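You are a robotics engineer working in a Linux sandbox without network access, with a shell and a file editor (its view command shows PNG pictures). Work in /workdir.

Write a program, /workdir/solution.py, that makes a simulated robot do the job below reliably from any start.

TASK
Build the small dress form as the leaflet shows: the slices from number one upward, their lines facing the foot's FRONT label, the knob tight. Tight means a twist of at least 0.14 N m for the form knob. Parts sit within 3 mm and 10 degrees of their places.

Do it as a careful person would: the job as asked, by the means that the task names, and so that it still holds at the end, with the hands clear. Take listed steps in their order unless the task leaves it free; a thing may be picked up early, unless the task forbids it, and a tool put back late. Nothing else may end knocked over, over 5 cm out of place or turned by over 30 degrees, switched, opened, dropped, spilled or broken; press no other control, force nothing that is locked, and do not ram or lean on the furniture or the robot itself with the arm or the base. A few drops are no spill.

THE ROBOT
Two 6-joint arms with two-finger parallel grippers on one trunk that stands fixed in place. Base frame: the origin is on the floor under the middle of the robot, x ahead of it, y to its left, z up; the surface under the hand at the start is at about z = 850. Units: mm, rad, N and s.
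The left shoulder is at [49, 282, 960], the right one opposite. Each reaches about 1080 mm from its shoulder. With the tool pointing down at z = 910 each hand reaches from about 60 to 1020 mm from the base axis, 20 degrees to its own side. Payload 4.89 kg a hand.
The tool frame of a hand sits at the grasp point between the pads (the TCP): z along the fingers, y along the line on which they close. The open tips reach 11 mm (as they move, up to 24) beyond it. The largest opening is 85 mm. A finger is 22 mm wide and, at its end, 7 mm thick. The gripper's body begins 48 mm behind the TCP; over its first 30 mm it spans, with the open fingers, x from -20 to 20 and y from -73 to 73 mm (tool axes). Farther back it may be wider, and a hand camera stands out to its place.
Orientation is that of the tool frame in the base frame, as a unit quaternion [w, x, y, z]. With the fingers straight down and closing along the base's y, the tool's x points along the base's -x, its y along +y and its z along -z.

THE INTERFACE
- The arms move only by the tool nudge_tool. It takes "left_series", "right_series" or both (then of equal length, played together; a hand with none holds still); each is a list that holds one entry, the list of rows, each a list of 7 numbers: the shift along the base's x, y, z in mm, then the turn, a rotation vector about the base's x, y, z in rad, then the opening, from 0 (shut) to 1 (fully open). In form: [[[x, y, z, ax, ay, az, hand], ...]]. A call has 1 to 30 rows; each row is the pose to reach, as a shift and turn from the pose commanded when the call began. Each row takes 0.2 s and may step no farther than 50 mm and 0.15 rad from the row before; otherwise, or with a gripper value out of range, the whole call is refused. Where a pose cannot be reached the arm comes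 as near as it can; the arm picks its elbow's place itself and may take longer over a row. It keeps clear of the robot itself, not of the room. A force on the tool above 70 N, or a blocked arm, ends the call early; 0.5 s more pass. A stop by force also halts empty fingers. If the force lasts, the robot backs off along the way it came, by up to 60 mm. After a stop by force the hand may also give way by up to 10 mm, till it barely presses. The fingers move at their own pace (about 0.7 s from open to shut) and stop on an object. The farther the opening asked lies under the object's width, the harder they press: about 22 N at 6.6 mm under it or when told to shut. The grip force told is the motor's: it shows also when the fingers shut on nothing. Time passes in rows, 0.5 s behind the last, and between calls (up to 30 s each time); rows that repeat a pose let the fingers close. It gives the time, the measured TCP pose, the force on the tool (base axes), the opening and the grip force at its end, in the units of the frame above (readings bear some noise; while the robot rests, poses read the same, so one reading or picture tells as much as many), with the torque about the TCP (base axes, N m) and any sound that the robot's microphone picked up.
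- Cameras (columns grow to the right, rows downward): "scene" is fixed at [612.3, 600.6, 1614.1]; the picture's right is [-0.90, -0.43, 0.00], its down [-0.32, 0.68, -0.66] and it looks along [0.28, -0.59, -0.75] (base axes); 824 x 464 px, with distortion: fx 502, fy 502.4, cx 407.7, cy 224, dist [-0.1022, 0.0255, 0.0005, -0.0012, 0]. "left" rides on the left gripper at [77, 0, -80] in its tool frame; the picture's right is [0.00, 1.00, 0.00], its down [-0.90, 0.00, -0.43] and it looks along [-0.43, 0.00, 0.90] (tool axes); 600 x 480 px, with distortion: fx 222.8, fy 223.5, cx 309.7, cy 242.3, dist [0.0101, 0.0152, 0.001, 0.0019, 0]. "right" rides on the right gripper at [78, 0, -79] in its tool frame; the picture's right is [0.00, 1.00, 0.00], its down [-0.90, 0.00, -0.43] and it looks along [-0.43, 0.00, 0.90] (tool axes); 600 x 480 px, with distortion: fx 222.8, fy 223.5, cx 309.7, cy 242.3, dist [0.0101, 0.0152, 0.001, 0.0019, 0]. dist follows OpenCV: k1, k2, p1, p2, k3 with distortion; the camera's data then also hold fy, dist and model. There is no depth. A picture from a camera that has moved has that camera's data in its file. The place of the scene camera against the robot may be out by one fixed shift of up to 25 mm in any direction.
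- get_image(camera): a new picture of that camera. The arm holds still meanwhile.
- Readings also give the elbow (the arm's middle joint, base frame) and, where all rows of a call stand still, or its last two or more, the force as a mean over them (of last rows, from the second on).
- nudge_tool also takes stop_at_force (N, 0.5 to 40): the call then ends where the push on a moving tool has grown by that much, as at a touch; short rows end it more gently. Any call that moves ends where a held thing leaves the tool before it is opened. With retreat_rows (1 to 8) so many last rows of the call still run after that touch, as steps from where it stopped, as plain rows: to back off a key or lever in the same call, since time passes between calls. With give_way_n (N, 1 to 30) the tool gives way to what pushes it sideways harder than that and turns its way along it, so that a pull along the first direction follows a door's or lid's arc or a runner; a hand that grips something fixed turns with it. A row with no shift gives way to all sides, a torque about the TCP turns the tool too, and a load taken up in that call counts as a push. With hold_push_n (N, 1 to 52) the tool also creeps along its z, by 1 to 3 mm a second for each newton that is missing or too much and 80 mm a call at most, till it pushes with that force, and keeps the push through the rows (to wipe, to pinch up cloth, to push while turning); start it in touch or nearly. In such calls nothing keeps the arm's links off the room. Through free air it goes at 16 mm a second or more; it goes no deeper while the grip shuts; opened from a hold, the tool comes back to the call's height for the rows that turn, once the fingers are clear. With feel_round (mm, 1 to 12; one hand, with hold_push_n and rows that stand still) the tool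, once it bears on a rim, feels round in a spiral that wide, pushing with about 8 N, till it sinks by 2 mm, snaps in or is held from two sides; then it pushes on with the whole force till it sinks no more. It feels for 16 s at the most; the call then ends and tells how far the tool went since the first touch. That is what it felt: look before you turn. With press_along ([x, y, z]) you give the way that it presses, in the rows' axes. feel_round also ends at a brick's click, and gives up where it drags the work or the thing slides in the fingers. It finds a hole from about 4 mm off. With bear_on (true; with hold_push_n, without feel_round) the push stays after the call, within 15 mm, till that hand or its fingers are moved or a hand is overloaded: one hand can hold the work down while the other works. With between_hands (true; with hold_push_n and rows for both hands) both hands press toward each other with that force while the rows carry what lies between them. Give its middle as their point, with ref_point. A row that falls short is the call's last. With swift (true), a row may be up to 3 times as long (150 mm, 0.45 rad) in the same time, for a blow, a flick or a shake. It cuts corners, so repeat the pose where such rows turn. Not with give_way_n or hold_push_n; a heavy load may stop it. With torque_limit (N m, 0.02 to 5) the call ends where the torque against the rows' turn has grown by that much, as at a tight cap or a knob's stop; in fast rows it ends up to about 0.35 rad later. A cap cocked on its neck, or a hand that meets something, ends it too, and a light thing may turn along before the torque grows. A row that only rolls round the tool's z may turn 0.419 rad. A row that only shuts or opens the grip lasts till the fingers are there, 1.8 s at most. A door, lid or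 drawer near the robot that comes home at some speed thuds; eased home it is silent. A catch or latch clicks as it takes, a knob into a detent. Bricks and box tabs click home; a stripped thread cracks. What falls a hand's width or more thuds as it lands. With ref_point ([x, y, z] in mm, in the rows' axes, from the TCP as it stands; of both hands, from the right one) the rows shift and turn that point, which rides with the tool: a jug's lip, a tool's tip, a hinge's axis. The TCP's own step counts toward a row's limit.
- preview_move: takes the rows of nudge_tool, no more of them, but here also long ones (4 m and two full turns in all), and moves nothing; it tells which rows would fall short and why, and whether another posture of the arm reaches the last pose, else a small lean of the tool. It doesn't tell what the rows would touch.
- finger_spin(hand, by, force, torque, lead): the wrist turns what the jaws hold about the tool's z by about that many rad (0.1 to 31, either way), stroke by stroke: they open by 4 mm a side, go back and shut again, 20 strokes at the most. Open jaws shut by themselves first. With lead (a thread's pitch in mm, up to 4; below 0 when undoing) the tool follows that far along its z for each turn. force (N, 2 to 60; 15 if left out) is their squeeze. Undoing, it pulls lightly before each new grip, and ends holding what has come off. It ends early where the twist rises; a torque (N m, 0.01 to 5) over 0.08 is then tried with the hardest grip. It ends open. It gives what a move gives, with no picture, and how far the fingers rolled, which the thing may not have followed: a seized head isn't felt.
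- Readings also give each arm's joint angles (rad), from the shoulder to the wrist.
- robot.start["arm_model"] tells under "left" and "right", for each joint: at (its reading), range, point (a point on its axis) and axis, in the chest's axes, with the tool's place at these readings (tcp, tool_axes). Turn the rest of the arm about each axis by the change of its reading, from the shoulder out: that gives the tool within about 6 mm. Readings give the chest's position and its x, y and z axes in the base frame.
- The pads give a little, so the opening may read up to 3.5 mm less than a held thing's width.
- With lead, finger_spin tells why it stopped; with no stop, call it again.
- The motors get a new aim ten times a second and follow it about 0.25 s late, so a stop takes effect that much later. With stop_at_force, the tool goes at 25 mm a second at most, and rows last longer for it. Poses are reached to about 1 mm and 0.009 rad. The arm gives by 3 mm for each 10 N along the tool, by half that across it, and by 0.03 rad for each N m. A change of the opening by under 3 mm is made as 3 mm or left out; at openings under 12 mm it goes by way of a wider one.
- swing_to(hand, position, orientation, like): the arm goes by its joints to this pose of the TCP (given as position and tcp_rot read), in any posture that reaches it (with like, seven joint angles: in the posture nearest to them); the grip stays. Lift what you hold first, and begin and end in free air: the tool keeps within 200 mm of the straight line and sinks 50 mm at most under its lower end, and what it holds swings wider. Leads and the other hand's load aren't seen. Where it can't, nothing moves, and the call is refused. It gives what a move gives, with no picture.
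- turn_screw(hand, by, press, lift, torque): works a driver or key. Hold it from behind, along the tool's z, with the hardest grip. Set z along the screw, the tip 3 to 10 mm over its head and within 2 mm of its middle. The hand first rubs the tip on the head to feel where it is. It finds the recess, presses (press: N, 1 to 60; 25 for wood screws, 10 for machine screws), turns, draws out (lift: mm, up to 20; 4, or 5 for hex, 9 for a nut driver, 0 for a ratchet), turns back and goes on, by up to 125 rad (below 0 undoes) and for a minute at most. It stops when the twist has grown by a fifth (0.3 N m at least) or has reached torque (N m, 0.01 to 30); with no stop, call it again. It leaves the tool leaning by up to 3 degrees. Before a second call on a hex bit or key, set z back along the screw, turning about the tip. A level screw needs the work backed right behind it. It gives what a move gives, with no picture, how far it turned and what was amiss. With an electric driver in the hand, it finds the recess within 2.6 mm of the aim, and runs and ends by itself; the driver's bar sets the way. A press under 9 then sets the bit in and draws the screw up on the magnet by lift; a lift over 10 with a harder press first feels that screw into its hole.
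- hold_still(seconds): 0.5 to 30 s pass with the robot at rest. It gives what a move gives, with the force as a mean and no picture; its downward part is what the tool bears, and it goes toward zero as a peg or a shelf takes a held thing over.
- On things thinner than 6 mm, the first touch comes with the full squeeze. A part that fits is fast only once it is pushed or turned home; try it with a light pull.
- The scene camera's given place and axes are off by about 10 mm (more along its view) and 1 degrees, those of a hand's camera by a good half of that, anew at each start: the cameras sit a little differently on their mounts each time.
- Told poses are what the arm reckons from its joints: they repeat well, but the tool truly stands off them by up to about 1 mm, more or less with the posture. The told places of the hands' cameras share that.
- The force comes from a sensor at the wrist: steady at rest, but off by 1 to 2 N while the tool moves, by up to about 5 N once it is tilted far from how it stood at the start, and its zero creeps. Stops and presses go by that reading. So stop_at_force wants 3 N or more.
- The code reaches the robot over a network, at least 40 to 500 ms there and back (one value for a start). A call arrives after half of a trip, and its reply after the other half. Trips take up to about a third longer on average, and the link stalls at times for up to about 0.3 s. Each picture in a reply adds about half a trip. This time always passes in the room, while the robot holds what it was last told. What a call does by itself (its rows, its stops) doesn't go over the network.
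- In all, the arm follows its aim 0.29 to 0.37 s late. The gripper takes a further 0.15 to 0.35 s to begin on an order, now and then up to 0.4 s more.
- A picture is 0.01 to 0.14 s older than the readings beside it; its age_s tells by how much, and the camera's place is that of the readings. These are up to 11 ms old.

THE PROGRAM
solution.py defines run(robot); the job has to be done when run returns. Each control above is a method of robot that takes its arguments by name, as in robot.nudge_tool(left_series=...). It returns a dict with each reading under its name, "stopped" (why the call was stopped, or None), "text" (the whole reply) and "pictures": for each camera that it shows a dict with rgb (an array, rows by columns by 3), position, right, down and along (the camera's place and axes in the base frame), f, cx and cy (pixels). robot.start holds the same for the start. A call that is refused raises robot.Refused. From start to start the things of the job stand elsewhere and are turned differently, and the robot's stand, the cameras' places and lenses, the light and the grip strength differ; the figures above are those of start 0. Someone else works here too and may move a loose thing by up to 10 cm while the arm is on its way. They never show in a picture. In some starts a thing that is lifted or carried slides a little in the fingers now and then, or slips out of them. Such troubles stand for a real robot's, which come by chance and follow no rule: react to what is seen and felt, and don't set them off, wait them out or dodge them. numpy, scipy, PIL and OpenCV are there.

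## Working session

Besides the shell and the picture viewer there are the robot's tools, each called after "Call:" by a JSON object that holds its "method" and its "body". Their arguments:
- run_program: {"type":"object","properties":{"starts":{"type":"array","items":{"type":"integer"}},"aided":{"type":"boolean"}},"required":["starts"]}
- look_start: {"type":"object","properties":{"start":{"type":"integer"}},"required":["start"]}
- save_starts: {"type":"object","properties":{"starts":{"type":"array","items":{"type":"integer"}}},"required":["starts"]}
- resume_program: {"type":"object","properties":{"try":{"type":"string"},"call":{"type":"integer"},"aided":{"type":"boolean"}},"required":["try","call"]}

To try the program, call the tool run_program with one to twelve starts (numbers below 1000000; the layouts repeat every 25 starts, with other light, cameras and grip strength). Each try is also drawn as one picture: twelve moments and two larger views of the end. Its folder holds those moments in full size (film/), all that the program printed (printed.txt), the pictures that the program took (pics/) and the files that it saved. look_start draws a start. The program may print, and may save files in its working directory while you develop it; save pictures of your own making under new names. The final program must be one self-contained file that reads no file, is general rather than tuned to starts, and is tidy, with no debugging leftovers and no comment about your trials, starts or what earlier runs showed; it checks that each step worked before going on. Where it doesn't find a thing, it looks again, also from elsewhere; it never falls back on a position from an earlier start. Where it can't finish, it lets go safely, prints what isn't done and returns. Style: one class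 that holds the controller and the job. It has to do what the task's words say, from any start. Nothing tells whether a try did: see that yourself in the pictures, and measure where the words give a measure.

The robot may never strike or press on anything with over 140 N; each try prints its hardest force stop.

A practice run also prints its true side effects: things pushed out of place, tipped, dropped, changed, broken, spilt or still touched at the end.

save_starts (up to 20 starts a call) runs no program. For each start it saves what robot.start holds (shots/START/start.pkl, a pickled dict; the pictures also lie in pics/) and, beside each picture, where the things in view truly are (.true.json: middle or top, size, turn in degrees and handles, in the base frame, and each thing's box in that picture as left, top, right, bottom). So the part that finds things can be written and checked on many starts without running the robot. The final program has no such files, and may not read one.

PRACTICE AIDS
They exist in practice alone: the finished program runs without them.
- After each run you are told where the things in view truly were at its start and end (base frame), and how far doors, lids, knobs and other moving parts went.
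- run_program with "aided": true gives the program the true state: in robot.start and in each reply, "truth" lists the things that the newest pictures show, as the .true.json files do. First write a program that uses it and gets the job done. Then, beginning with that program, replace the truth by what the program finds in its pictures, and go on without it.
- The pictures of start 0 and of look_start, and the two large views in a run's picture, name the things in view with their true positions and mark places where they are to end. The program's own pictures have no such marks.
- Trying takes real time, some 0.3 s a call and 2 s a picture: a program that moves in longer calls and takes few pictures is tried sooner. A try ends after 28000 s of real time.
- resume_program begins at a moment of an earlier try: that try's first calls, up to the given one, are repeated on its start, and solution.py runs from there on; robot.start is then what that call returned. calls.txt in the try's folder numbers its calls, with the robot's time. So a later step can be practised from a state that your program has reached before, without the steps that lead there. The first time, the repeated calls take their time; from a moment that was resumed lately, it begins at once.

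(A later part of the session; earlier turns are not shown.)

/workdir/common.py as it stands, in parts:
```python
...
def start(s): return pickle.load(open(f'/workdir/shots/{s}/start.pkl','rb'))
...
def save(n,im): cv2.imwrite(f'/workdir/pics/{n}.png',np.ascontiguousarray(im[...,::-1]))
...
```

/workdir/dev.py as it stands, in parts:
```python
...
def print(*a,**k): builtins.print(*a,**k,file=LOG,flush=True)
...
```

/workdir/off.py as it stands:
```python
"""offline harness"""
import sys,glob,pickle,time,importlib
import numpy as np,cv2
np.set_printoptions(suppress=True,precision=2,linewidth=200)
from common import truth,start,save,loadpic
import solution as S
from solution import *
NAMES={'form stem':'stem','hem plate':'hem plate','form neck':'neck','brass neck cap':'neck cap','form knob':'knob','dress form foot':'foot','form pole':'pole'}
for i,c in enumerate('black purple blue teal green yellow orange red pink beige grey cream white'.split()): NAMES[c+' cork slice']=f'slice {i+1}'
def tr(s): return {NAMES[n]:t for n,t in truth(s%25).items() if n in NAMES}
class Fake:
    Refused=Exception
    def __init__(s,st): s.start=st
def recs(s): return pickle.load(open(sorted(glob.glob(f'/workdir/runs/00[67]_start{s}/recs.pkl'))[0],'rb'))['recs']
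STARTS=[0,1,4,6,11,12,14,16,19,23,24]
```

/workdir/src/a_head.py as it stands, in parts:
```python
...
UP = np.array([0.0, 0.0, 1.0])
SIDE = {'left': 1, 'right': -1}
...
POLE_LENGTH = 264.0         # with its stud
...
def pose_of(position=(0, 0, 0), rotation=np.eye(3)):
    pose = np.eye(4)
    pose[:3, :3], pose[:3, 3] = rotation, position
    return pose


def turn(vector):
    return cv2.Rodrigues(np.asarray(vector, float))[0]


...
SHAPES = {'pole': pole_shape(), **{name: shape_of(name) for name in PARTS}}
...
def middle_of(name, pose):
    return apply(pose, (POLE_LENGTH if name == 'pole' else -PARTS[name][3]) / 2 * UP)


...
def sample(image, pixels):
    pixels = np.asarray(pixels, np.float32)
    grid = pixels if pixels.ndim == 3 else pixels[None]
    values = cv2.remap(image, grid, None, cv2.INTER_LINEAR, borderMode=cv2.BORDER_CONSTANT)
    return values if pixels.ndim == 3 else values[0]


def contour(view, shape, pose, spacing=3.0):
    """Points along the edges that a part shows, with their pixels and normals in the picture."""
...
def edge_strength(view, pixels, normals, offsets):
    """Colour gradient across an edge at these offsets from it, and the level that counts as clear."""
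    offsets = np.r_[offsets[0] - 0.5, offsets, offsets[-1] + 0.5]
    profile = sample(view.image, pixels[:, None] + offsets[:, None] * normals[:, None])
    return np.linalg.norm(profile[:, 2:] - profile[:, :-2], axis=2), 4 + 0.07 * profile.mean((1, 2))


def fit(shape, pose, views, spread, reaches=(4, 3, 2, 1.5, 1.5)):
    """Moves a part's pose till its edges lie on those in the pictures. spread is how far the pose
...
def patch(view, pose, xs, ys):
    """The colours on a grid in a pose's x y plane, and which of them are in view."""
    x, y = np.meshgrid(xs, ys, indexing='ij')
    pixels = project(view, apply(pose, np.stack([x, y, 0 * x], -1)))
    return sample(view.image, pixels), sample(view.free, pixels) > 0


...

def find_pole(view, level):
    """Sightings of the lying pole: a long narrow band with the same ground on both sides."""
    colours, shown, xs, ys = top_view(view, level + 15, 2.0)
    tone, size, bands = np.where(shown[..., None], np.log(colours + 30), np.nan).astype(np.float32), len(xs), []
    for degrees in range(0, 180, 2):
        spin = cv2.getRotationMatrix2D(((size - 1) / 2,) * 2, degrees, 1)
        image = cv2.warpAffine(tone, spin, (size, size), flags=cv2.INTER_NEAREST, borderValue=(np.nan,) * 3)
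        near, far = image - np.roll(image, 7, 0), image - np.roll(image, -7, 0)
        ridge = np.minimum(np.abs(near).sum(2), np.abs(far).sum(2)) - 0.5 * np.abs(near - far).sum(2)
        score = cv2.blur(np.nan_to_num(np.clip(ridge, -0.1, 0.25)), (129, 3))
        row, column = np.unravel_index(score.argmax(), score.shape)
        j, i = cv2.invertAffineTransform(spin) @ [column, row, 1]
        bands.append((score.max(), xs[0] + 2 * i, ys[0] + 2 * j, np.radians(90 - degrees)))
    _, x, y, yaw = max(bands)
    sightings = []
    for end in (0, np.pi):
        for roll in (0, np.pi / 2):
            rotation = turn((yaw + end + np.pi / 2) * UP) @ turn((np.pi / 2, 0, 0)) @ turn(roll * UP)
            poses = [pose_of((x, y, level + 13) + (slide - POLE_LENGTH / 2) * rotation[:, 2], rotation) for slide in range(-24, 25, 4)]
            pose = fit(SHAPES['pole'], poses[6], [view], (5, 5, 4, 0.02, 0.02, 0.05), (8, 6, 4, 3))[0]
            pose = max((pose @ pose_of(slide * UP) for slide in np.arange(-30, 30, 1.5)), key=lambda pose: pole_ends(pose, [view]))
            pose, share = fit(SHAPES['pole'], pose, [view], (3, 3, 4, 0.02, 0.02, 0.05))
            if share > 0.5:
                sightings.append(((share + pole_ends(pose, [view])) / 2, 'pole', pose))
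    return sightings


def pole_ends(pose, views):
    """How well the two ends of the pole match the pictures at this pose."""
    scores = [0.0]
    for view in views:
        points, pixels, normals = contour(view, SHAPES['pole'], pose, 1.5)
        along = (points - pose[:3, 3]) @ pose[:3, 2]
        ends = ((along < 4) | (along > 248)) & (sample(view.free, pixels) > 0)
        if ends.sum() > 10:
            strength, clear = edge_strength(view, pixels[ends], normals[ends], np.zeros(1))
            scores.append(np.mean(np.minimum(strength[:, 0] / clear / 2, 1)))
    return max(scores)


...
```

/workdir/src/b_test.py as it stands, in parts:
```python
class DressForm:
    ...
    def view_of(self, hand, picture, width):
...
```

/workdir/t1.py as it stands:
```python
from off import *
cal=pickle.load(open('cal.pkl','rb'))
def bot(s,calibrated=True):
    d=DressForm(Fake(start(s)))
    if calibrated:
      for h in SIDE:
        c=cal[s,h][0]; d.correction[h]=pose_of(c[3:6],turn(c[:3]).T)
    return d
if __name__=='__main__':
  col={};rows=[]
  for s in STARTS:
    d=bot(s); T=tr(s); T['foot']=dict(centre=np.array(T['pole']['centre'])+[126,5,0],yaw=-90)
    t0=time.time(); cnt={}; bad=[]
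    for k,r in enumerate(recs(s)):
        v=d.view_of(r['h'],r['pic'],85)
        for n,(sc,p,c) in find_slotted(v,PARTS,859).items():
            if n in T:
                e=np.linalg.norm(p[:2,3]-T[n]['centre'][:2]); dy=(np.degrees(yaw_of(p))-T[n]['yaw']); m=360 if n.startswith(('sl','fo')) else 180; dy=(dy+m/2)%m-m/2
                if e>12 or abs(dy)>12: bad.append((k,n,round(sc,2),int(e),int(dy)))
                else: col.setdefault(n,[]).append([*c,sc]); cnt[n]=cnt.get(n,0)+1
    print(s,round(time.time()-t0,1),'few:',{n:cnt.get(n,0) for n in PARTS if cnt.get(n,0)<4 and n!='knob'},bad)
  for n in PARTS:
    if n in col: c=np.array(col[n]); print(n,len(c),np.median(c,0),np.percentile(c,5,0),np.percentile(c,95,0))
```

View /workdir/start0/pics/000_scene.png

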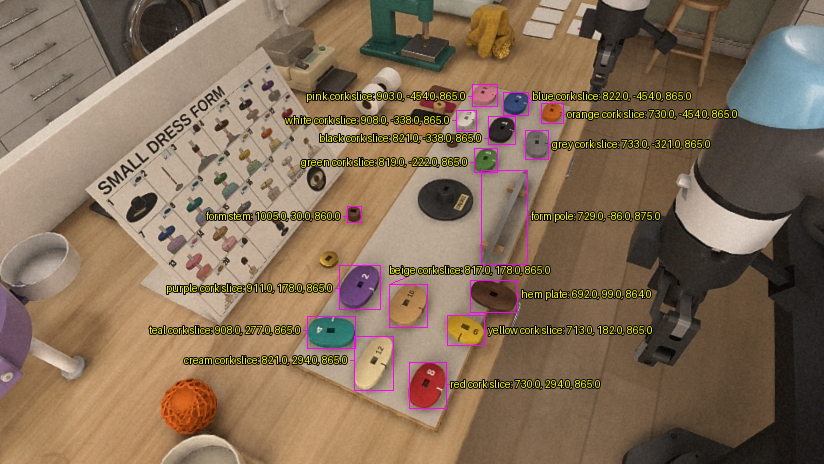

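```bash
cd /workdir && cat common.py dev.py geo.py kin.py g1.py mont.py; ls runs
```

```text
import numpy as np, cv2, pickle, json
def proj(p,P):
    P=np.asarray(P,float); d=P-np.asarray(p['position'])
    x=d@np.asarray(p['right']); y=d@np.asarray(p['down']); z=d@np.asarray(p['along'])
    x=x/z;y=y/z
    k1,k2,p1,p2,k3=p['dist']; r=x*x+y*y
    g=1+r*(k1+r*(k2+r*k3))
    u=x*g+2*p1*x*y+p2*(r+2*x*x); v=y*g+p1*(r+2*y*y)+2*p2*x*y
    return np.stack([p['f']*u+p['cx'],p['fy']*v+p['cy']],-1)
def ortho(p,x0,x1,y0,y1,z,s):
    X,Y=np.meshgrid(np.arange(x1,x0,-1/s),np.arange(y1,y0,-1/s),indexing='ij')
    uv=proj(p,np.stack([X,Y,np.full_like(X,z)],-1)).astype(np.float32)
    return cv2.remap(p['rgb'],uv[...,0],uv[...,1],cv2.INTER_CUBIC)
def start(s): return pickle.load(open(f'/workdir/shots/{s}/start.pkl','rb'))
def truth(s):
    T={}
    for c in ['scene','left','right']:
        for t in json.load(open(f'/workdir/shots/{s}/pics/000_{c}.true.json'))['things']: T[t['name']]=t
    return T
def save(n,im): cv2.imwrite(f'/workdir/pics/{n}.png',np.ascontiguousarray(im[...,::-1]))
def loadpic(path):
    p=json.load(open(path.replace('.png','.json')))
    for k in ['position','right','down','along','dist']: p[k]=np.array(p[k])
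    p['rgb']=cv2.imread(path)[...,::-1].copy(); return p
LOG=open("log.txt","w")
import builtins
def print(*a,**k): builtins.print(*a,**k,file=LOG,flush=True)
def quat(q): return Rot.from_quat([q[1],q[2],q[3],q[0]]).as_matrix()
def rvec(R): return Rot.from_matrix(R).as_rotvec()
class Dev:
    def __init__(s,robot):
        s.r=robot; s.last=robot.start; s.c={h:s.meas(h) for h in ('left','right')}; s.g={h:min(1,s.last[h+'_width']/85) for h in ('left','right')}
    def pose(s,h): return s.c[h]
    def upd(s,h,p,R):
        s.c[h]=s.meas(h) if (s.last['stopped'] or 'out of reach' in s.last['text']) else (p,R)
    def meas(s,h): return np.array(s.last[h+'_position']),quat(s.last[h+'_tcp_rot'])
    def go(s,h,p=None,R=None,g=None,step=40,hold=2,show=False,**kw):
        p0,R0=s.pose(h); p=p0 if p is None else np.array(p,float); R=R0 if R is None else R
        if g is not None: s.g[h]=g
        rv=rvec(R@R0.T)
        n=int(max(1,np.ceil(np.linalg.norm(p-p0)/step),np.ceil(np.linalg.norm(rv)/0.14)))
        rows=[[*((p-p0)*(i+1)/n),*(rv*(i+1)/n),s.g[h]] for i in range(n)]
        rows+= [rows[-1]]*hold
        r=s.last=s.r.nudge_tool(**{h+'_series':[rows[:30]]},**kw)
        s.upd(h,p,R); s.show(h,show); return r
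    def show(s,h,full=False):
        r=s.last
        print(r['time_s'],h,r[h+'_position'],r[h+'_tcp_rot'],'F',r.get(h+'_mean force',r[h+'_force']),'T',r[h+'_ft_torque'],'w',r[h+'_width'],r[h+'_grip_force'],r['stopped'],'| '.join(l for l in r['text'].split('\n') if not l.startswith(('left_','right_','time_s','chest','hardest','stops so')) and 'joints allow' not in l))
        if full: print(r['text'])
    def pic(s,c):
        r=s.r.get_image(camera=c); print('pic',c,r['text'][:200].replace('\n',' | ')); return r['pictures'][c]
def tip(w): return 11+0.93*(np.sqrt(57.15**2-(w/2-4.9)**2)-43.0)
Z=np.array([0,0,1.])
def arc(d,h,c,ang,dz=0,step=0.1,hold=2,**kw):
    p0,R0=d.pose(h); n=int(np.ceil(abs(ang)/step)); rows=[]
    for i in range(1,n+1):
        a=ang*i/n; rows.append([*(c+rotm(a*Z)@(p0-c)+dz*i/n*Z-p0),0,0,a,d.g[h]])
    d.last=d.r.nudge_tool(**{h+'_series':[(rows+[rows[-1]]*hold)[:30]]},**kw); d.upd(h,p0+rows[-1][:3],rotm(ang*Z)@R0); d.show(h)
def still(d,h,t=1):
    d.last=d.r.hold_still(seconds=t); d.show(h)
from common import *; from kin import *
from scipy.optimize import least_squares
from scipy.ndimage import gaussian_filter1d
import glob
def fix(p,c):
    q=dict(p); R=np.array([p['right'],p['down'],p['along']]); U,_,V=np.linalg.svd(R); R=U@V
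    q['position']=p['position']+R.T@c[3:6]; R=rotm(c[:3])@R; q['right'],q['down'],q['along']=R
    q['cx']=p['cx']-0.5; q['cy']=p['cy']-0.5
    if len(c)>6: q['f']=p['f']*(1+c[6]); q['fy']=p['fy']*(1+c[6]); q['cx']=p['cx']+c[7]; q['cy']=p['cy']+c[8]
    return q
def samp(p,P):
    uv=proj(p,P).astype(np.float32)
    if 'f32' not in p: p['f32']=p['rgb'].astype(np.float32)
    return cv2.remap(p['f32'],uv[...,0],uv[...,1],cv2.INTER_CUBIC,borderMode=cv2.BORDER_REPLICATE)
def visible(p,P,m=12):
    u,v=proj(p,P); return (P-p['position'])@p['along']>30 and m<u<600-m and m<v<480-m and (v<275 or (abs(u-310)<60 and v<400))
def rect(a,b):
    t=np.linspace(-1,1,7)
    P=[];N=[]
    for s in (1,-1):
        P+=[(s*a,x*(b-1.5)) for x in t]; N+=[(s,0)]*7
        P+=[(x*(a-1.5),s*b) for x in t]; N+=[(0,s)]*7
    return np.array(P),np.array(N,float)
def r2(a): return np.array([[np.cos(a),-np.sin(a)],[np.sin(a),np.cos(a)]])
def hole(p,c,yaw,z,rng=9,size=(6.3,4.3)):
    g=np.arange(-rng-10,rng+10.1,0.5); X,Y=np.meshgrid(g,g,indexing='ij')
    Q=np.stack([X,Y],-1)@r2(yaw).T+c
    im=np.log(samp(p,np.dstack([Q,np.full_like(X,z)])).max(2).clip(0,255)+8)
    a=cv2.blur(im,(17,25)); b=cv2.blur(im,(27,35)); ring=(b*27*35-a*17*25)/(27*35-17*25)
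    sc=(ring-a)[20:-20,20:-20]; i,j=np.unravel_index(sc.argmax(),sc.shape); c=Q[i+20,j+20]
    x=np.array([*c,yaw,*size])
    for it in range(4):
        P,N=rect(x[3],x[4]); R=r2(x[2]); s=np.arange(-2.5,2.51,0.1)
        W=(P[:,None]+s[None,:,None]*N[:,None])@R.T+x[:2]
        pr=samp(p,np.dstack([W,np.full(W.shape[:2],z)])).sum(2)
        gr=gaussian_filter1d(pr,4,axis=1,order=1); k=gr[:,1:-1].argmax(1)+1; ii=np.arange(len(k))
        d=s[k]+0.1*0.5*(gr[ii,k-1]-gr[ii,k+1])/np.minimum(gr[ii,k-1]-2*gr[ii,k]+gr[ii,k+1],-1e-6)
        J=np.column_stack([N@R.T,P[:,0]*N[:,1]-P[:,1]*N[:,0],abs(N[:,0]),abs(N[:,1])])
        r=least_squares(lambda e:J@e-d,np.zeros(5),loss='cauchy',f_scale=0.2); x+=r.x
    return x,np.median(abs(r.fun)),sc.max()
def load(s):
    d=pickle.load(open(sorted(glob.glob(f'/workdir/runs/00[67]_start{s}/recs.pkl'))[0],'rb')); return d['recs'],truth(s)
def calib(s,h,intr=False,verbose=True):
    recs,T=load(s); V=[r['pic'] for r in recs if r['h']==h]
    L={n:np.array([*t['centre'][:2],t['centre'][2]+t['size'][2]/2+(0.5 if 'slice' in n else 0),np.radians(t['yaw'])]) for n,t in T.items() if n!='form pole' and t['tilt']==0}
    pc=T['form pole']['centre']; L['foot']=np.array([pc[0]+128,pc[1],903,np.pi/2])
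    c=np.zeros(9 if intr else 6)
    for rnd in range(3):
        obs=[];S=[]
        for k,v in enumerate(V):
            p=fix(v,c)
            for n,l in L.items():
                d=l[:3]-p['position']
                if not visible(p,l[:3]) or np.linalg.norm(d)>400 or -d[2]/np.linalg.norm(d)<0.6: continue
                x,e,sc=hole(p,l[:2],l[3],l[2],[12,5,3][rnd])
                if e<0.15 and sc>0.15 and abs(x[3]-6.3)<1 and abs(x[4]-4.3)<1: obs.append((k,n,proj(p,[x[0],x[1],l[2]]))); S.append((n,*x,np.linalg.norm(d)))
        names=sorted({o[1] for o in obs})
        def res(x):
            P=[fix(v,x[:len(c)]) for v in V]; X=x[len(c):].reshape(-1,3)
            return np.r_[np.concatenate([proj(P[k],X[names.index(n)])-uv for k,n,uv in obs]),0.02*(X-np.array([L[n][:3] for n in names])).ravel()]
        r=least_squares(res,np.r_[c,np.concatenate([L[n][:3] for n in names])],loss='cauchy',f_scale=0.5,x_scale='jac')
        c=r.x[:len(c)]
        for n,X in zip(names,r.x[len(c):].reshape(-1,3)): L[n][:3]=X
    if verbose:
        print(s,h,len(obs),'rot',np.degrees(c[:3]).round(2),'t',c[3:].round(3),'med px',np.median(abs(r.fun[:2*len(obs)])).round(2),'hole',np.median([q[4:6] for q in S if q[-1]<220],0).round(2))
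    L={n:L[n] for n in names if sum(o[1]==n for o in obs)>=3}
    return c,L,[fix(v,c) for v in V],T
if __name__=='__main__':
    np.set_printoptions(suppress=True,linewidth=200)
    out={}
    for s in [1,16,19,0,24]:
        for h in ['left','right']:
            calib(s,h,True)
            c,L,V,T=out[s,h]=calib(s,h)
            print('     ',' '.join('%s(%.1f,%.1f,%.1f)'%(n[:5],*(l[:2]-T.get(n,T['form pole'])['centre'][:2]),l[2]) for n,l in L.items()))
    pickle.dump({k:(v[0],v[1]) for k,v in out.items()},open('cal.pkl','wb'))
import numpy as np
from scipy.spatial.transform import Rotation as Rot
def rotm(v):
    a=np.linalg.norm(v)
    if a<1e-12: return np.eye(3)
    x,y,z=v/a; K=np.array([[0,-z,y],[z,0,-x],[-y,x,0]])
    return np.eye(3)+np.sin(a)*K+(1-np.cos(a))*K@K
def ori(psi,th):
    psi,th=np.radians([psi,th])
    z=np.array([np.sin(th)*np.cos(psi),np.sin(th)*np.sin(psi),-np.cos(th)])
    x=np.array([np.cos(th)*np.cos(psi),np.cos(th)*np.sin(psi),np.sin(th)])
    return np.column_stack([x,np.cross(z,x),z])
J=[0,1,3,4,5,6]
class Arm:
    def __init__(s,st,h):
        m=st['arm_model'][h]; c=np.array(st['chest position'])
        s.at=np.array(m['at'])[J]; s.rng=np.array(m['range'])[J]; s.pt=np.array(m['point'])[J]+c
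        s.ax=np.array(m['axis'])[J]; s.ax/=np.linalg.norm(s.ax,axis=1)[:,None]
        s.tcp=np.array(m['tcp'])+c; s.R=np.array(m['tool_axes']).T
    def fk(s,q):
        R=np.eye(3);t=np.zeros(3);P=[];A=[]
        for i in range(6):
            P.append(R@s.pt[i]+t);A.append(R@s.ax[i])
            Ri=rotm(s.ax[i]*(q[i]-s.at[i])); t=t+R@(s.pt[i]-Ri@s.pt[i]); R=R@Ri
        return R@s.tcp+t,R@s.R,np.array(P),np.array(A)
    def ik(s,p,R,q):
        q=np.array(q,float)
        for it in range(60):
            p0,R0,P,A=s.fk(q)
            e=np.r_[p-p0,300*Rot.from_matrix(R@R0.T).as_rotvec()]
            if np.abs(e).max()<0.2: return q
            Jm=np.vstack([np.cross(A,p0-P).T,300*A.T])
            d=np.linalg.solve(Jm.T@Jm+25*np.eye(6),Jm.T@e); d*=min(1,0.3/np.abs(d).max())
            q+=d; q[2]=max(q[2],0.1)
        return None
import pickle
def run(robot):
    d=Dev(robot)
    T={t['name']:t for t in robot.start['truth']['things']} if isinstance(robot.start['truth'],dict) else {t['name']:t for t in robot.start['truth']}
    c=T['form pole']['centre']; F=np.array([c[0]+128,c[1],0.])
    recs=[]
    def view(h,cam,psi,th):
        R=ori(psi,th); p=np.array(cam)-R@[77,0,-80]
        d.go(h,p,R); pic=robot.get_image(camera=h)['pictures'][h]
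        recs.append(dict(h=h,pic=pic,p=d.pose(h)[0],R=d.pose(h)[1],q=d.last[h+'_joint angles']))
    d.go('right',[450,-400,1150]); 
    for h,s in (('left',1),('right',-1)):
        view(h,[700,s*200,1200],180,-12)
        view(h,F+[-90,s*200,1110],180,-15)
        view(h,F+[-50,s*400,1080],-s*90,55)
        view(h,F+[-40,s*260,1040],-s*90,25)
        view(h,F+[-20,s*120,1060],-s*90,55)
        view(h,F+[20,s*230,1040],-s*60,40)
        view(h,F+[-60,s*260,1060],-s*130,0)
        view(h,F+[-110,s*280,1040],180,0)
        view(h,F+[-60,s*220,1070],s*110,0)
        d.go(h,[450,s*400,1150],ori(180,0))
    pickle.dump(dict(recs=recs,T=T),open('recs.pkl','wb'))
import sys,glob,cv2,numpy as np
d=sys.argv[1]; pat=sys.argv[2]; a=int(sys.argv[3]); b=int(sys.argv[4]); cols=int(sys.argv[5]) if len(sys.argv)>5 else 3
f=[x for x in sorted(glob.glob(d+'/pics/*.png')) if any(p in x for p in pat.split(',')) and '/000_' not in x][a:b]
ims=[]
for x in f:
    im=cv2.imread(x); im=cv2.resize(im,(600,int(600*im.shape[0]/im.shape[1]))); c=np.zeros((480,600,3),np.uint8); c[:im.shape[0]]=im
    cv2.putText(c,x.split('/')[-1][:-4],(5,20),0,0.6,(0,0,255),2); ims.append(c)
ims+=[ims[0]*0]*(-len(ims)%cols)
cv2.imwrite('/workdir/pics/a.png',np.vstack([np.hstack(ims[i:i+cols]) for i in range(0,len(ims),cols)]))
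002_start1
004_start1
005_start1
006_start1
007_start0
007_start11
007_start12
007_start14
007_start16
007_start19
007_start23
007_start24
007_start4
007_start6
008_start1
009_start1
010_start1
011_start1
012_start1
013_start1
014_start1
015_start1
016_start1
```

```bash
cd /workdir && cat > t6.py <<'E'
from t1 import *
s=int(sys.argv[1]); d=bot(s); R=recs(s)
ims=[]
for k in map(int,sys.argv[2].split(',')):
    r=R[k]; v=d.view_of(r['h'],r['pic'],85)
    im=r['pic']['rgb'].copy(); im[v.free==0]//=2
    for sc,n,p in find_pole(v,859):
        print(k,round(sc,2),p[:3,3].round(),p[:3,2].round(2))
        for q in contour(v,SHAPES['pole'],p)[1]: cv2.circle(im,tuple(q.round().astype(int)),0,(255,0,0),-1)
    ims.append(im)
print(tr(s)['pole'])
save('a',np.vstack([np.hstack(ims[:3]),np.hstack(ims[3:6])]))
E
python3 t6.py 1 0,1,2,4,7,8
```

```text
0 0.47 [ 739. -269.  869.] [ 0.    1.   -0.02]
0 0.6 [741.   6. 872.] [-0. -1.  0.]
0 0.59 [740.   4. 870.] [-0. -1. -0.]
1 0.45 [1055.  258.  874.] [ 0.03 -1.   -0.02]
1 0.43 [1054.  259.  874.] [ 0.02 -1.   -0.02]
1 0.44 [1060.  -34.  871.] [-0.02  1.    0.01]
1 0.46 [1058.  -33.  872.] [-0.03  1.    0.02]
4 0.44 [744. -16. 879.] [-0.02 -1.   -0.03]
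{'name': 'form pole', 'centre': [729.0, -86.0, 875.0], 'size': [12.0, 8.0, 264.0], 'yaw': 0.0, 'tilt': 90, 'foot_top_z': [871.0, 879.0], 'box': [324, 297, 454, 306]}
```

View /workdir/pics/a.png

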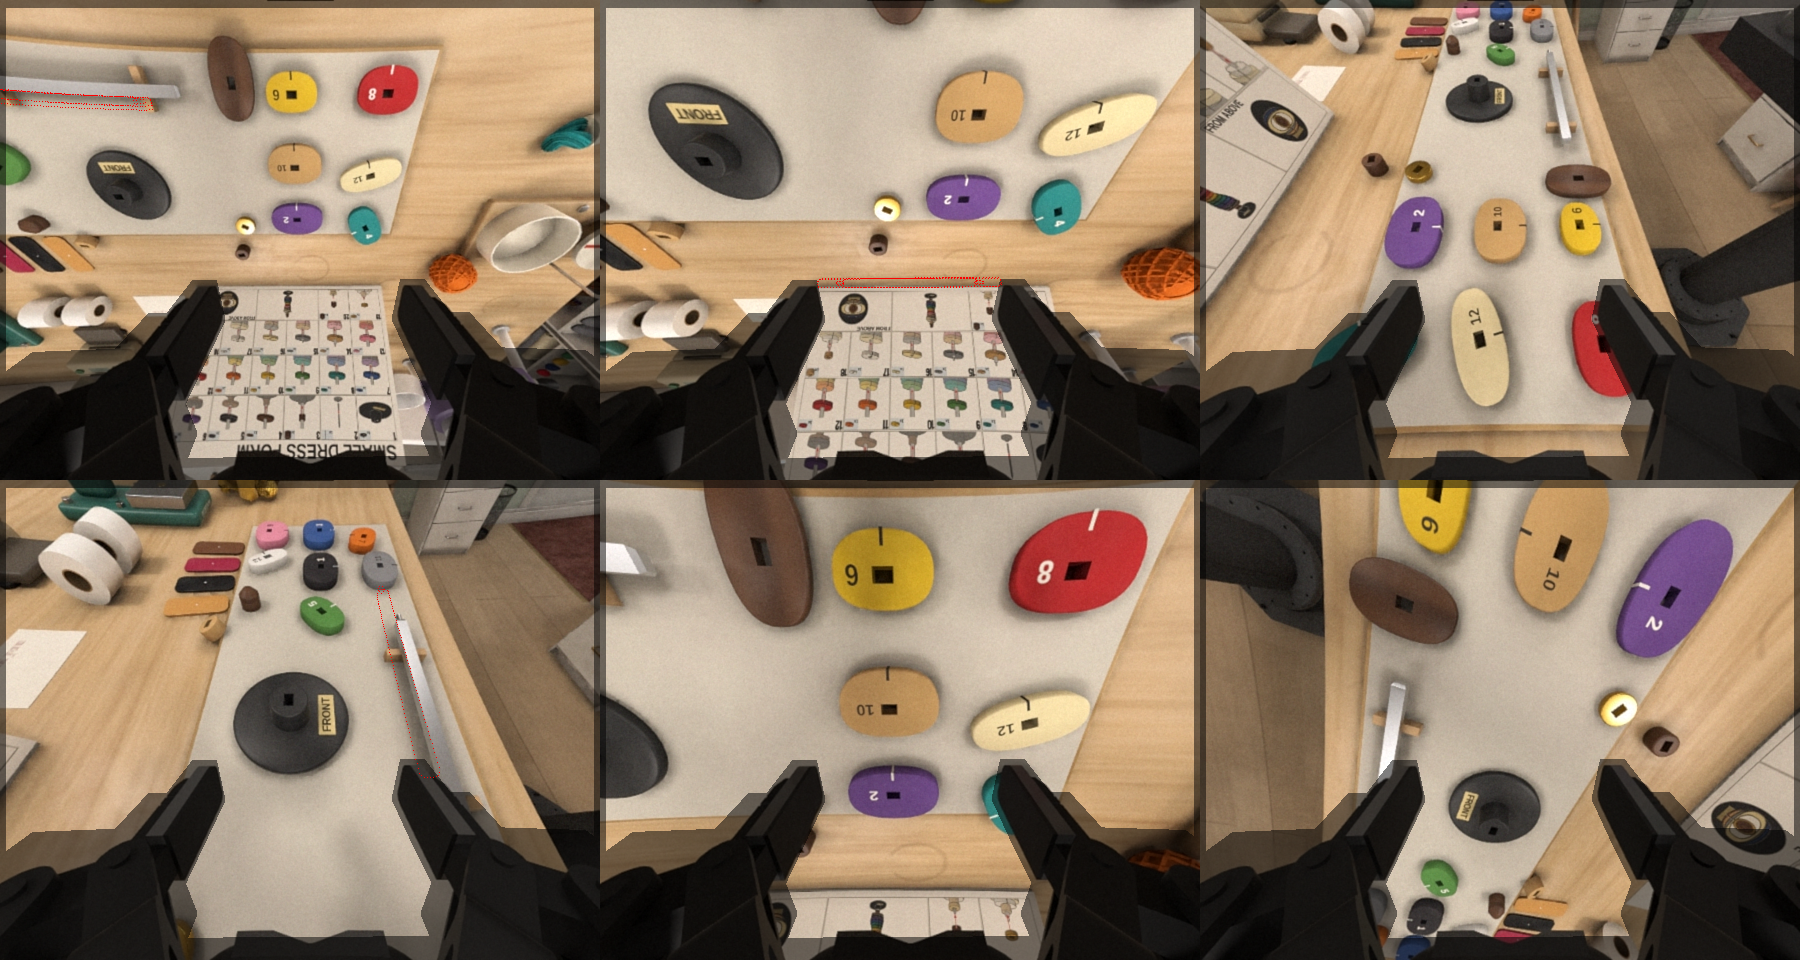

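```bash
cd /workdir && python3 - <<'E'
import re
s=open('src/a_head.py').read()
a=s.index('def find_pole(view, level):'); b=s.index('def pole_ends(')
new='''def edge_pair(views, point):
    """Middle and direction of the long pair of edges, a pole's width apart, that best shows in all
    views in the level plane through a point."""
    steps = np.arange(-420, 421, 1.5)
    size, edges, seen = len(steps), 0, 1
    for view in views:
        colours, shown = patch(view, pose_of(point), steps, steps)
        away = np.hypot(*np.meshgrid(*(steps + (point - view.camera[:3, 3])[:2, None]), indexing='ij'))
        shown = cv2.erode((shown & (away < 2 * (view.camera[2, 3] - point[2]))).astype(np.uint8), np.ones((5, 5)))
        dx, dy = np.gradient(np.log(colours + 30), axis=(0, 1))
        products = np.stack([dx * dx, 2 * dx * dy, dy * dy]).sum(3)
        edges, seen = edges + shown * products / (products[0] + products[2] + 0.003), seen + shown
    bands = []
    for yaw in np.radians(np.arange(180)):
        across = np.tensordot([np.sin(yaw) ** 2, -np.sin(yaw) * np.cos(yaw), np.cos(yaw) ** 2], edges / seen, 1)
        spin = cv2.getRotationMatrix2D(((size - 1) / 2,) * 2, 90 - np.degrees(yaw), 1)
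        image = cv2.warpAffine(across.astype(np.float32), spin, (size, size))
        inside = np.minimum(np.roll(image, 4, 0), np.roll(image, -4, 0)) - 0.3 * image
        score = cv2.blur(inside, (165, 1))
        row, column = np.unravel_index(score.argmax(), score.shape)
        j, i = cv2.invertAffineTransform(spin) @ [column, row, 1]
        bands.append((score.max(), steps[0] + 1.5 * i, steps[0] + 1.5 * j, yaw))
    _, x, y, yaw = max(bands)
    return point + (x, y, 0), yaw


def find_pole(views, centre):
    """Sightings of the pole, lying on its rests or on the board round this point."""
    sightings = []
    for height in (20, 8):
        middle, yaw = edge_pair(views, centre + height * UP)
        for end in (0, np.pi):
            rotation = turn((yaw + end + np.pi / 2) * UP) @ turn((np.pi / 2, 0, 0))
            pose = pose_of(middle - 4 * UP - POLE_LENGTH / 2 * rotation[:, 2], rotation)
            pose = fit(SHAPES['pole'], pose, views, (2, 2, 2, 0.02, 0.02, 0.02), (3, 2))[0]
            pose = max((pose @ pose_of(slide * UP) for slide in np.arange(-40, 40, 1.5)), key=lambda p: pole_ends(p, views))
            pose, share = fit(SHAPES['pole'], pose, views, (2, 2, 2, 0.02, 0.02, 0.02), (2, 1.5, 1.5))
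            sightings.append(((share + pole_ends(pose, views)) / 2, 'pole', pose))
    return sightings


'''
s=s[:a]+new+s[b:]
s=s.replace('''    scores = [0.0]
    for view in views:
        points, pixels, normals = contour(view, SHAPES['pole'], pose, 1.5)
        along = (points - pose[:3, 3]) @ pose[:3, 2]
        ends = ((along < 4) | (along > 248)) & (sample(view.free, pixels) > 0)
        if ends.sum() > 10:
            strength, clear = edge_strength(view, pixels[ends], normals[ends], np.zeros(1))
            scores.append(np.mean(np.minimum(strength[:, 0] / clear / 2, 1)))
    return max(scores)
''','''    scores = [np.zeros(1)]
    for view in views:
        points, pixels, normals = contour(view, SHAPES['pole'], pose, 1.5)
        along = (points - pose[:3, 3]) @ pose[:3, 2]
        ends = ((along < 4) | (along > 248)) & (sample(view.free, pixels) > 0)
        if ends.any():
            strength, clear = edge_strength(view, pixels[ends], normals[ends], np.zeros(1))
            scores.append(np.minimum(strength[:, 0] / clear / 2, 1))
    return np.concatenate(scores).mean()
''')
open('src/a_head.py','w').write(s)
E
cat src/a_head.py src/b_test.py > solution.py
cat > t6.py <<'E'
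from t1 import *
from multiprocessing import Pool
cv2.setNumThreads(1)
def one(s):
    d=bot(s); R=recs(s); V=[d.view_of(r['h'],r['pic'],85) for r in R]
    V=[v for k,v in enumerate(V) if k%9 in(0,2,3,4,5,6,8)]
    c=np.array(tr(s)['pole']['centre']); t0=time.time()
    o=find_pole(V,np.array([c[0]+126,c[1],859]))
    return f'{s} {time.time()-t0:.1f} '+' | '.join(f'{sc:.2f} {(middle_of(n,p)-c).round(1)} {p[1,2]:.0f}' for sc,n,p in o)
print('\n'.join(Pool(2).map(one,STARTS)))
E
python3 t6.py
```

```text
0 5.9 0.46 [-0.1 11.2 -0.2] 1 | 0.55 [-0.   1.  -0.2] -1 | 0.43 [357.9 181.6 -15.5] 1 | 0.43 [358.5 182.9 -16. ] -1
1 6.4 0.50 [-0.2 11.9 -1. ] 1 | 0.62 [-0.  -0.3 -0.8] -1 | 0.31 [  7.9  45.5 -14.7] 1 | 0.33 [  7.7  35.9 -14.5] -1
4 5.9 0.59 [-0.6 10.9 -0.7] 1 | 0.64 [-0.6  1.8 -1. ] -1 | 0.57 [-0.7 10.  -1.7] 1 | 0.60 [-0.6  4.  -1.2] -1
6 6.3 0.54 [-0.1 11.  -0.7] 1 | 0.63 [-0.   0.1 -0.6] -1 | 0.46 [-0.5  8.2 -1.7] 1 | 0.57 [-0.6  3.  -1.8] -1
11 6.1 0.46 [-0.5 11.   0.1] 1 | 0.54 [-0.5  0.   0.3] -1 | 0.34 [ 11.2 -40.1  -7.9] 1 | 0.26 [11.1 35.2 -8.3] -1
12 6.0 0.65 [-0.6 11.5 -0.1] 1 | 0.70 [-0.6  0.5 -0.1] -1 | 0.44 [359.9 172.  -16.4] 1 | 0.42 [360.  177.8 -16.6] -1
14 6.1 0.39 [ 0.3 11.2  0.1] 1 | 0.51 [0.2 0.4 0.1] -1 | 0.32 [  7.4 -39.1 -15.4] 1 | 0.29 [  7.7  41.4 -15.2] -1
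16 5.8 0.48 [-0.3 12.1 -0.1] 1 | 0.57 [-0.2  0.9 -0.1] -1 | 0.39 [-28.4 -42.3 -18.8] 1 | 0.37 [-28.6  41.8 -18.6] -1
19 6.1 0.57 [-0.  11.9 -0.4] 1 | 0.69 [-0.1 -0.  -0.4] -1 | 0.46 [359.8 211.1 -16. ] 1 | 0.44 [358.7 201.5 -15.2] -1
23 4.0 0.51 [ 0.3 11.7  1.2] 1 | 0.61 [0.3 0.3 1.1] -1 | 0.36 [-27.4 -44.4 -16.8] 1 | 0.38 [-29.2  26.3 -19.4] -1
24 6.2 0.45 [-0.1 11.2 -1.2] 1 | 0.52 [-0.2  0.1 -1.1] -1 | 0.33 [-26.1 -40.7 -15.2] 1 | 0.28 [-27.6  19.4 -18.4] -1
```

```bash
cd /workdir && python3 - <<'E'
from off import *
st=start(0)
for h in SIDE:
    m=st['arm_model'][h]
    for k in m: print(h,k,np.array(m[k]).round(2).tolist())
print([ (np.array(start(s)['chest position']).tolist()) for s in range(0,25,4)])
print([k for k in st])
for s in range(25):
    T=tr(s)
    print(s,np.array(T['pole']['centre']).astype(int),' '.join(f"{n.replace('slice ','s')}:{t['yaw']:.0f}"+(f"/t{t['tilt']}" if t['tilt'] else '') for n,t in T.items() if n!='pole' and (abs(t['yaw']+90)>20 or t['tilt'])))
E
cat e4.py | head -60
```

```text
left at [0.08, -0.09, 0.0, 1.63, 1.54, 1.57, 0.08]
left range [[-2.97, 2.97], [-1.66, 1.95], [0.0, 0.0], [0.03, 2.86], [-1.15, 4.76], [-2.97, 2.97], [-3.05, 3.05]]
left point [[60.0, 420.0, 0.0], [48.6, 282.5, 0.0], [48.6, 282.5, 0.0], [22.5, 416.1, 423.4], [412.9, 383.7, 435.9], [402.4, 257.2, 435.9], [502.1, 248.9, 335.9]]
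left axis [[0.0, 0.0, -1.0], [0.08, 1.0, 0.0], [0.0, 0.0, 0.0], [0.08, 1.0, 0.0], [-0.08, -1.0, 0.0], [1.0, -0.08, 0.0], [-0.0, 0.0, 1.0]]
def run(robot):
    d=Dev(robot); h='right'
    d.last=robot.hold_still(seconds=0.5); d.g[h]=0; d.show(h)
    p,R=d.pose(h)
    c=p+15*R[:,2]
    for k in range(8):
        d.go(h,g=0.5,hold=3)
        arc(d,h,c,1.4,step=0.14,dz=-0.3)
        d.go(h,g=0,hold=4)
        for j in range(2):
            arc(d,h,c,-0.7,dz=-0.02,hold=5)
        d.pic('left')
    still(d,h); d.pic('left'); d.go(h,g=0.5,hold=4); still(d,h)
    d.go(h,d.pose(h)[0]-60*d.pose(h)[1][:,2]); d.pic('left'); d.pic(h)Traceback (most recent call last):
  File "<stdin>", line 5, in <module>
numpy._core._exceptions._UFuncOutputCastingError: Cannot cast ufunc 'multiply' output from dtype('float64') to dtype('bool') with casting rule 'same_kind'
```

```bash
cd /workdir && python3 - <<'E'
from off import *
st=start(0)
for h in SIDE:
    m=st['arm_model'][h]
    for k in m:
        if h=='right' or k not in('at','range','point','axis'): print(h,k,m[k])
print([ (np.array(start(s)['chest position']).tolist()) for s in range(0,25,4)])
print([k for k in st])
for s in range(25):
    T=tr(s)
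    print(s,np.array(T['pole']['centre']).astype(int),' '.join(f"{n.replace('slice ','s')}:{t['yaw']:.0f}"+(f"/t{t['tilt']}" if t['tilt'] else '') for n,t in T.items() if n!='pole' and (abs(t['yaw']+90)>20 or t['tilt'])))
E
```

```text
left slides [False, False, False, False, False, False, False]
left tcp [502.1, 248.8, 193.9]
left tool_axes [[-1.0, 0.0005, -0.0001], [0.0005, 1.0, -0.0005], [0.0001, -0.0005, -1.0]]
right at [0.08412, 0.23579, 0.0, 1.40691, 1.6434, 1.57097, 0.08412]
right range [[-2.96706, 2.96706], [-1.65806, 1.95477], [0.0, 0.0], [0.03491, 2.86234], [-1.15192, 4.76475], [-2.96706, 2.96706], [-3.05433, 3.05433]]
right point [[60.0, -420.0, 0.0], [48.4, -282.5, 0.0], [48.4, -282.5, 0.0], [158.3, -404.7, 413.2], [547.9, -371.8, 385.1], [537.3, -245.3, 385.1], [637.0, -236.9, 285.1]]
right axis [[0.0, 0.0, 1.0], [-0.0841, 0.9965, 0.0], [0.0, 0.0, 0.0], [-0.0841, 0.9965, 0.0], [0.0841, -0.9965, 0.0], [-0.9965, -0.0841, -0.0007], [0.0007, 0.0, -1.0]]
right slides [False, False, False, False, False, False, False]
right tcp [637.1, -236.9, 143.1]
right tool_axes [[-1.0, -0.0001, -0.0007], [-0.0001, 1.0, 0.0], [0.0007, 0.0, -1.0]]
[[0.1, 0.0, 960.0], [0.1, 0.1, 960.0], [-0.0, -0.1, 959.9], [0.0, -0.0, 960.1], [0.1, 0.3, 959.8], [0.2, -0.0, 960.0], [-0.0, -0.1, 959.8]]
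['stopped', 'text', 'time_s', 'left_position', 'left_tcp_rot', 'left_force', 'left_ft_torque', 'left_width', 'left_grip_force', 'left_joint angles', 'left_elbow', 'right_position', 'right_tcp_rot', 'right_force', 'right_ft_torque', 'right_width', 'right_grip_force', 'right_joint angles', 'right_elbow', 'chest position', 'chest axes', 'pictures', 'arm_model']
0 [729 -86 875] stem:-168 hem plate:-180 s4:22 s6:175
1 [729 -86 875] hem plate:-1 s4:28 s5:-54 s7:75 s13:35
2 [ 679 -136  875] stem:8 hem plate:149 s6:20 s7:-173 s11:153 s13:-38
3 [679  14 875] stem:-126 hem plate:5 s5:19 s7:-117
4 [679 -36 875] stem:164 hem plate:-174 s8:164
5 [729  14 875] stem:-6 s5:178 s6:95 s9:89 s13:24
6 [679  64 875] stem:175 hem plate:-134 s8:-47 s12:47 s13:139
7 [679  14 875] hem plate:127 s1:44 s2:-2 s5:-2 s12:149
8 [ 729 -136  875] stem:62 hem plate:-177 s6:118 s11:7 s12:-173 s13:-47
9 [729  14 875] hem plate:-12 s1:165 s5:11 s10:106 s13:176
10 [679 -36 875] stem:61 hem plate:153 s5:114 s7:0 s8:93 s10:85 s11:96
11 [679 -35 875] stem:165 hem plate:-83/t12 s8:-2 s9:-132 s11:75
12 [729 -86 875] stem:51 hem plate:-28 s2:92 s7:-68 s13:48
13 [729 -36 875] stem:71 hem plate:130 s5:-138 s8:-174 s11:124 s13:41
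14 [729 -36 875] stem:-92/t90 hem plate:-144 s4:-130 s8:10
15 [679 -86 875] stem:-162 s10:72 s12:121 s13:92
16 [679  64 875] stem:112 s5:111 s7:-38 s12:-32 s13:106
17 [679  64 875] stem:155 hem plate:-117 s2:-159 s4:-175 s7:-119
18 [729 -86 875] stem:-128 hem plate:157 s1:-172 s5:92
19 [729  14 875] hem plate:70 s2:88 s5:70 s8:-130 s10:-177 s13:176
20 [679 -35 875] stem:151 hem plate:100 s7:-121 s8:179
21 [679  14 875] stem:133 hem plate:15 s5:76 s6:135 s8:157
22 [679 -86 875] stem:144 hem plate:42 s8:28 s11:107
23 [ 679 -185  875] stem:-29 hem plate:-7 s4:81 s8:-141
24 [679  15 875] stem:67 hem plate:-153 s5:-53 s13:68
```

```bash
cd /workdir && for d in runs/008* runs/009* runs/01[0-6]*; do echo $d $(ls $d/pics | grep png | tr '\n' ' '); done; python3 mont.py runs/011_start1 left,right 0 12 4
```

```text
runs/008_start1 000_left.png 000_right.png 000_scene.png 004_right.png 011_right.png 017_right.png 021_left.png 022_scene.png 025_left.png 028_left.png 031_left.png 035_left.png 037_right.png 040_left.png 047_right.png 050_right.png 053_right.png 055_right.png 057_right.png 060_right.png 062_right.png 065_right.png 067_right.png
runs/009_start1 054_right.png 057_right.png 060_right.png 062_right.png 078_right.png 090_right.png 097_right.png 102_right.png 104_right.png 108_right.png 114_right.png 119_right.png 122_left.png
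runs/010_start1 123_left.png 126_left.png 131_left.png 132_right.png 135_left.png 137_left.png 138_right.png 140_left.png 145_left.png 147_left.png 152_left.png 154_left.png 158_left.png 161_left.png 165_left.png 167_left.png 172_left.png 174_left.png 178_left.png 181_left.png 185_left.png 187_left.png 191_left.png
runs/011_start1 000_left.png 000_right.png 000_scene.png 029_right.png 033_left.png 037_left.png 038_right.png 040_left.png 043_left.png 044_right.png 046_left.png 052_left.png 054_left.png 060_left.png 062_left.png 068_left.png 070_left.png 076_left.png 078_left.png 083_left.png 086_left.png 091_left.png
runs/012_start1 034_left.png 036_left.png 037_right.png 041_left.png 043_left.png 047_left.png 048_right.png 052_left.png 053_right.png 057_left.png 058_right.png
runs/013_start1 060_right.png 065_left.png 066_right.png 068_right.png 071_right.png 073_right.png 075_right.png 076_left.png 079_left.png 080_right.png
runs/014_start1 073_right.png 077_left.png 082_left.png 094_left.png 106_left.png 117_left.png 128_left.png 139_left.png 150_left.png 160_left.png 169_left.png 174_left.png 175_right.png
runs/015_start1 180_left.png 189_left.png 198_left.png 207_left.png 216_left.png 225_left.png 234_left.png 236_left.png 240_left.png 241_right.png
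runs/016_start1 244_left.png 250_left.png 257_left.png 263_left.png 270_left.png 276_left.png 283_left.png 289_left.png 291_left.png 295_left.png 296_right.png
```

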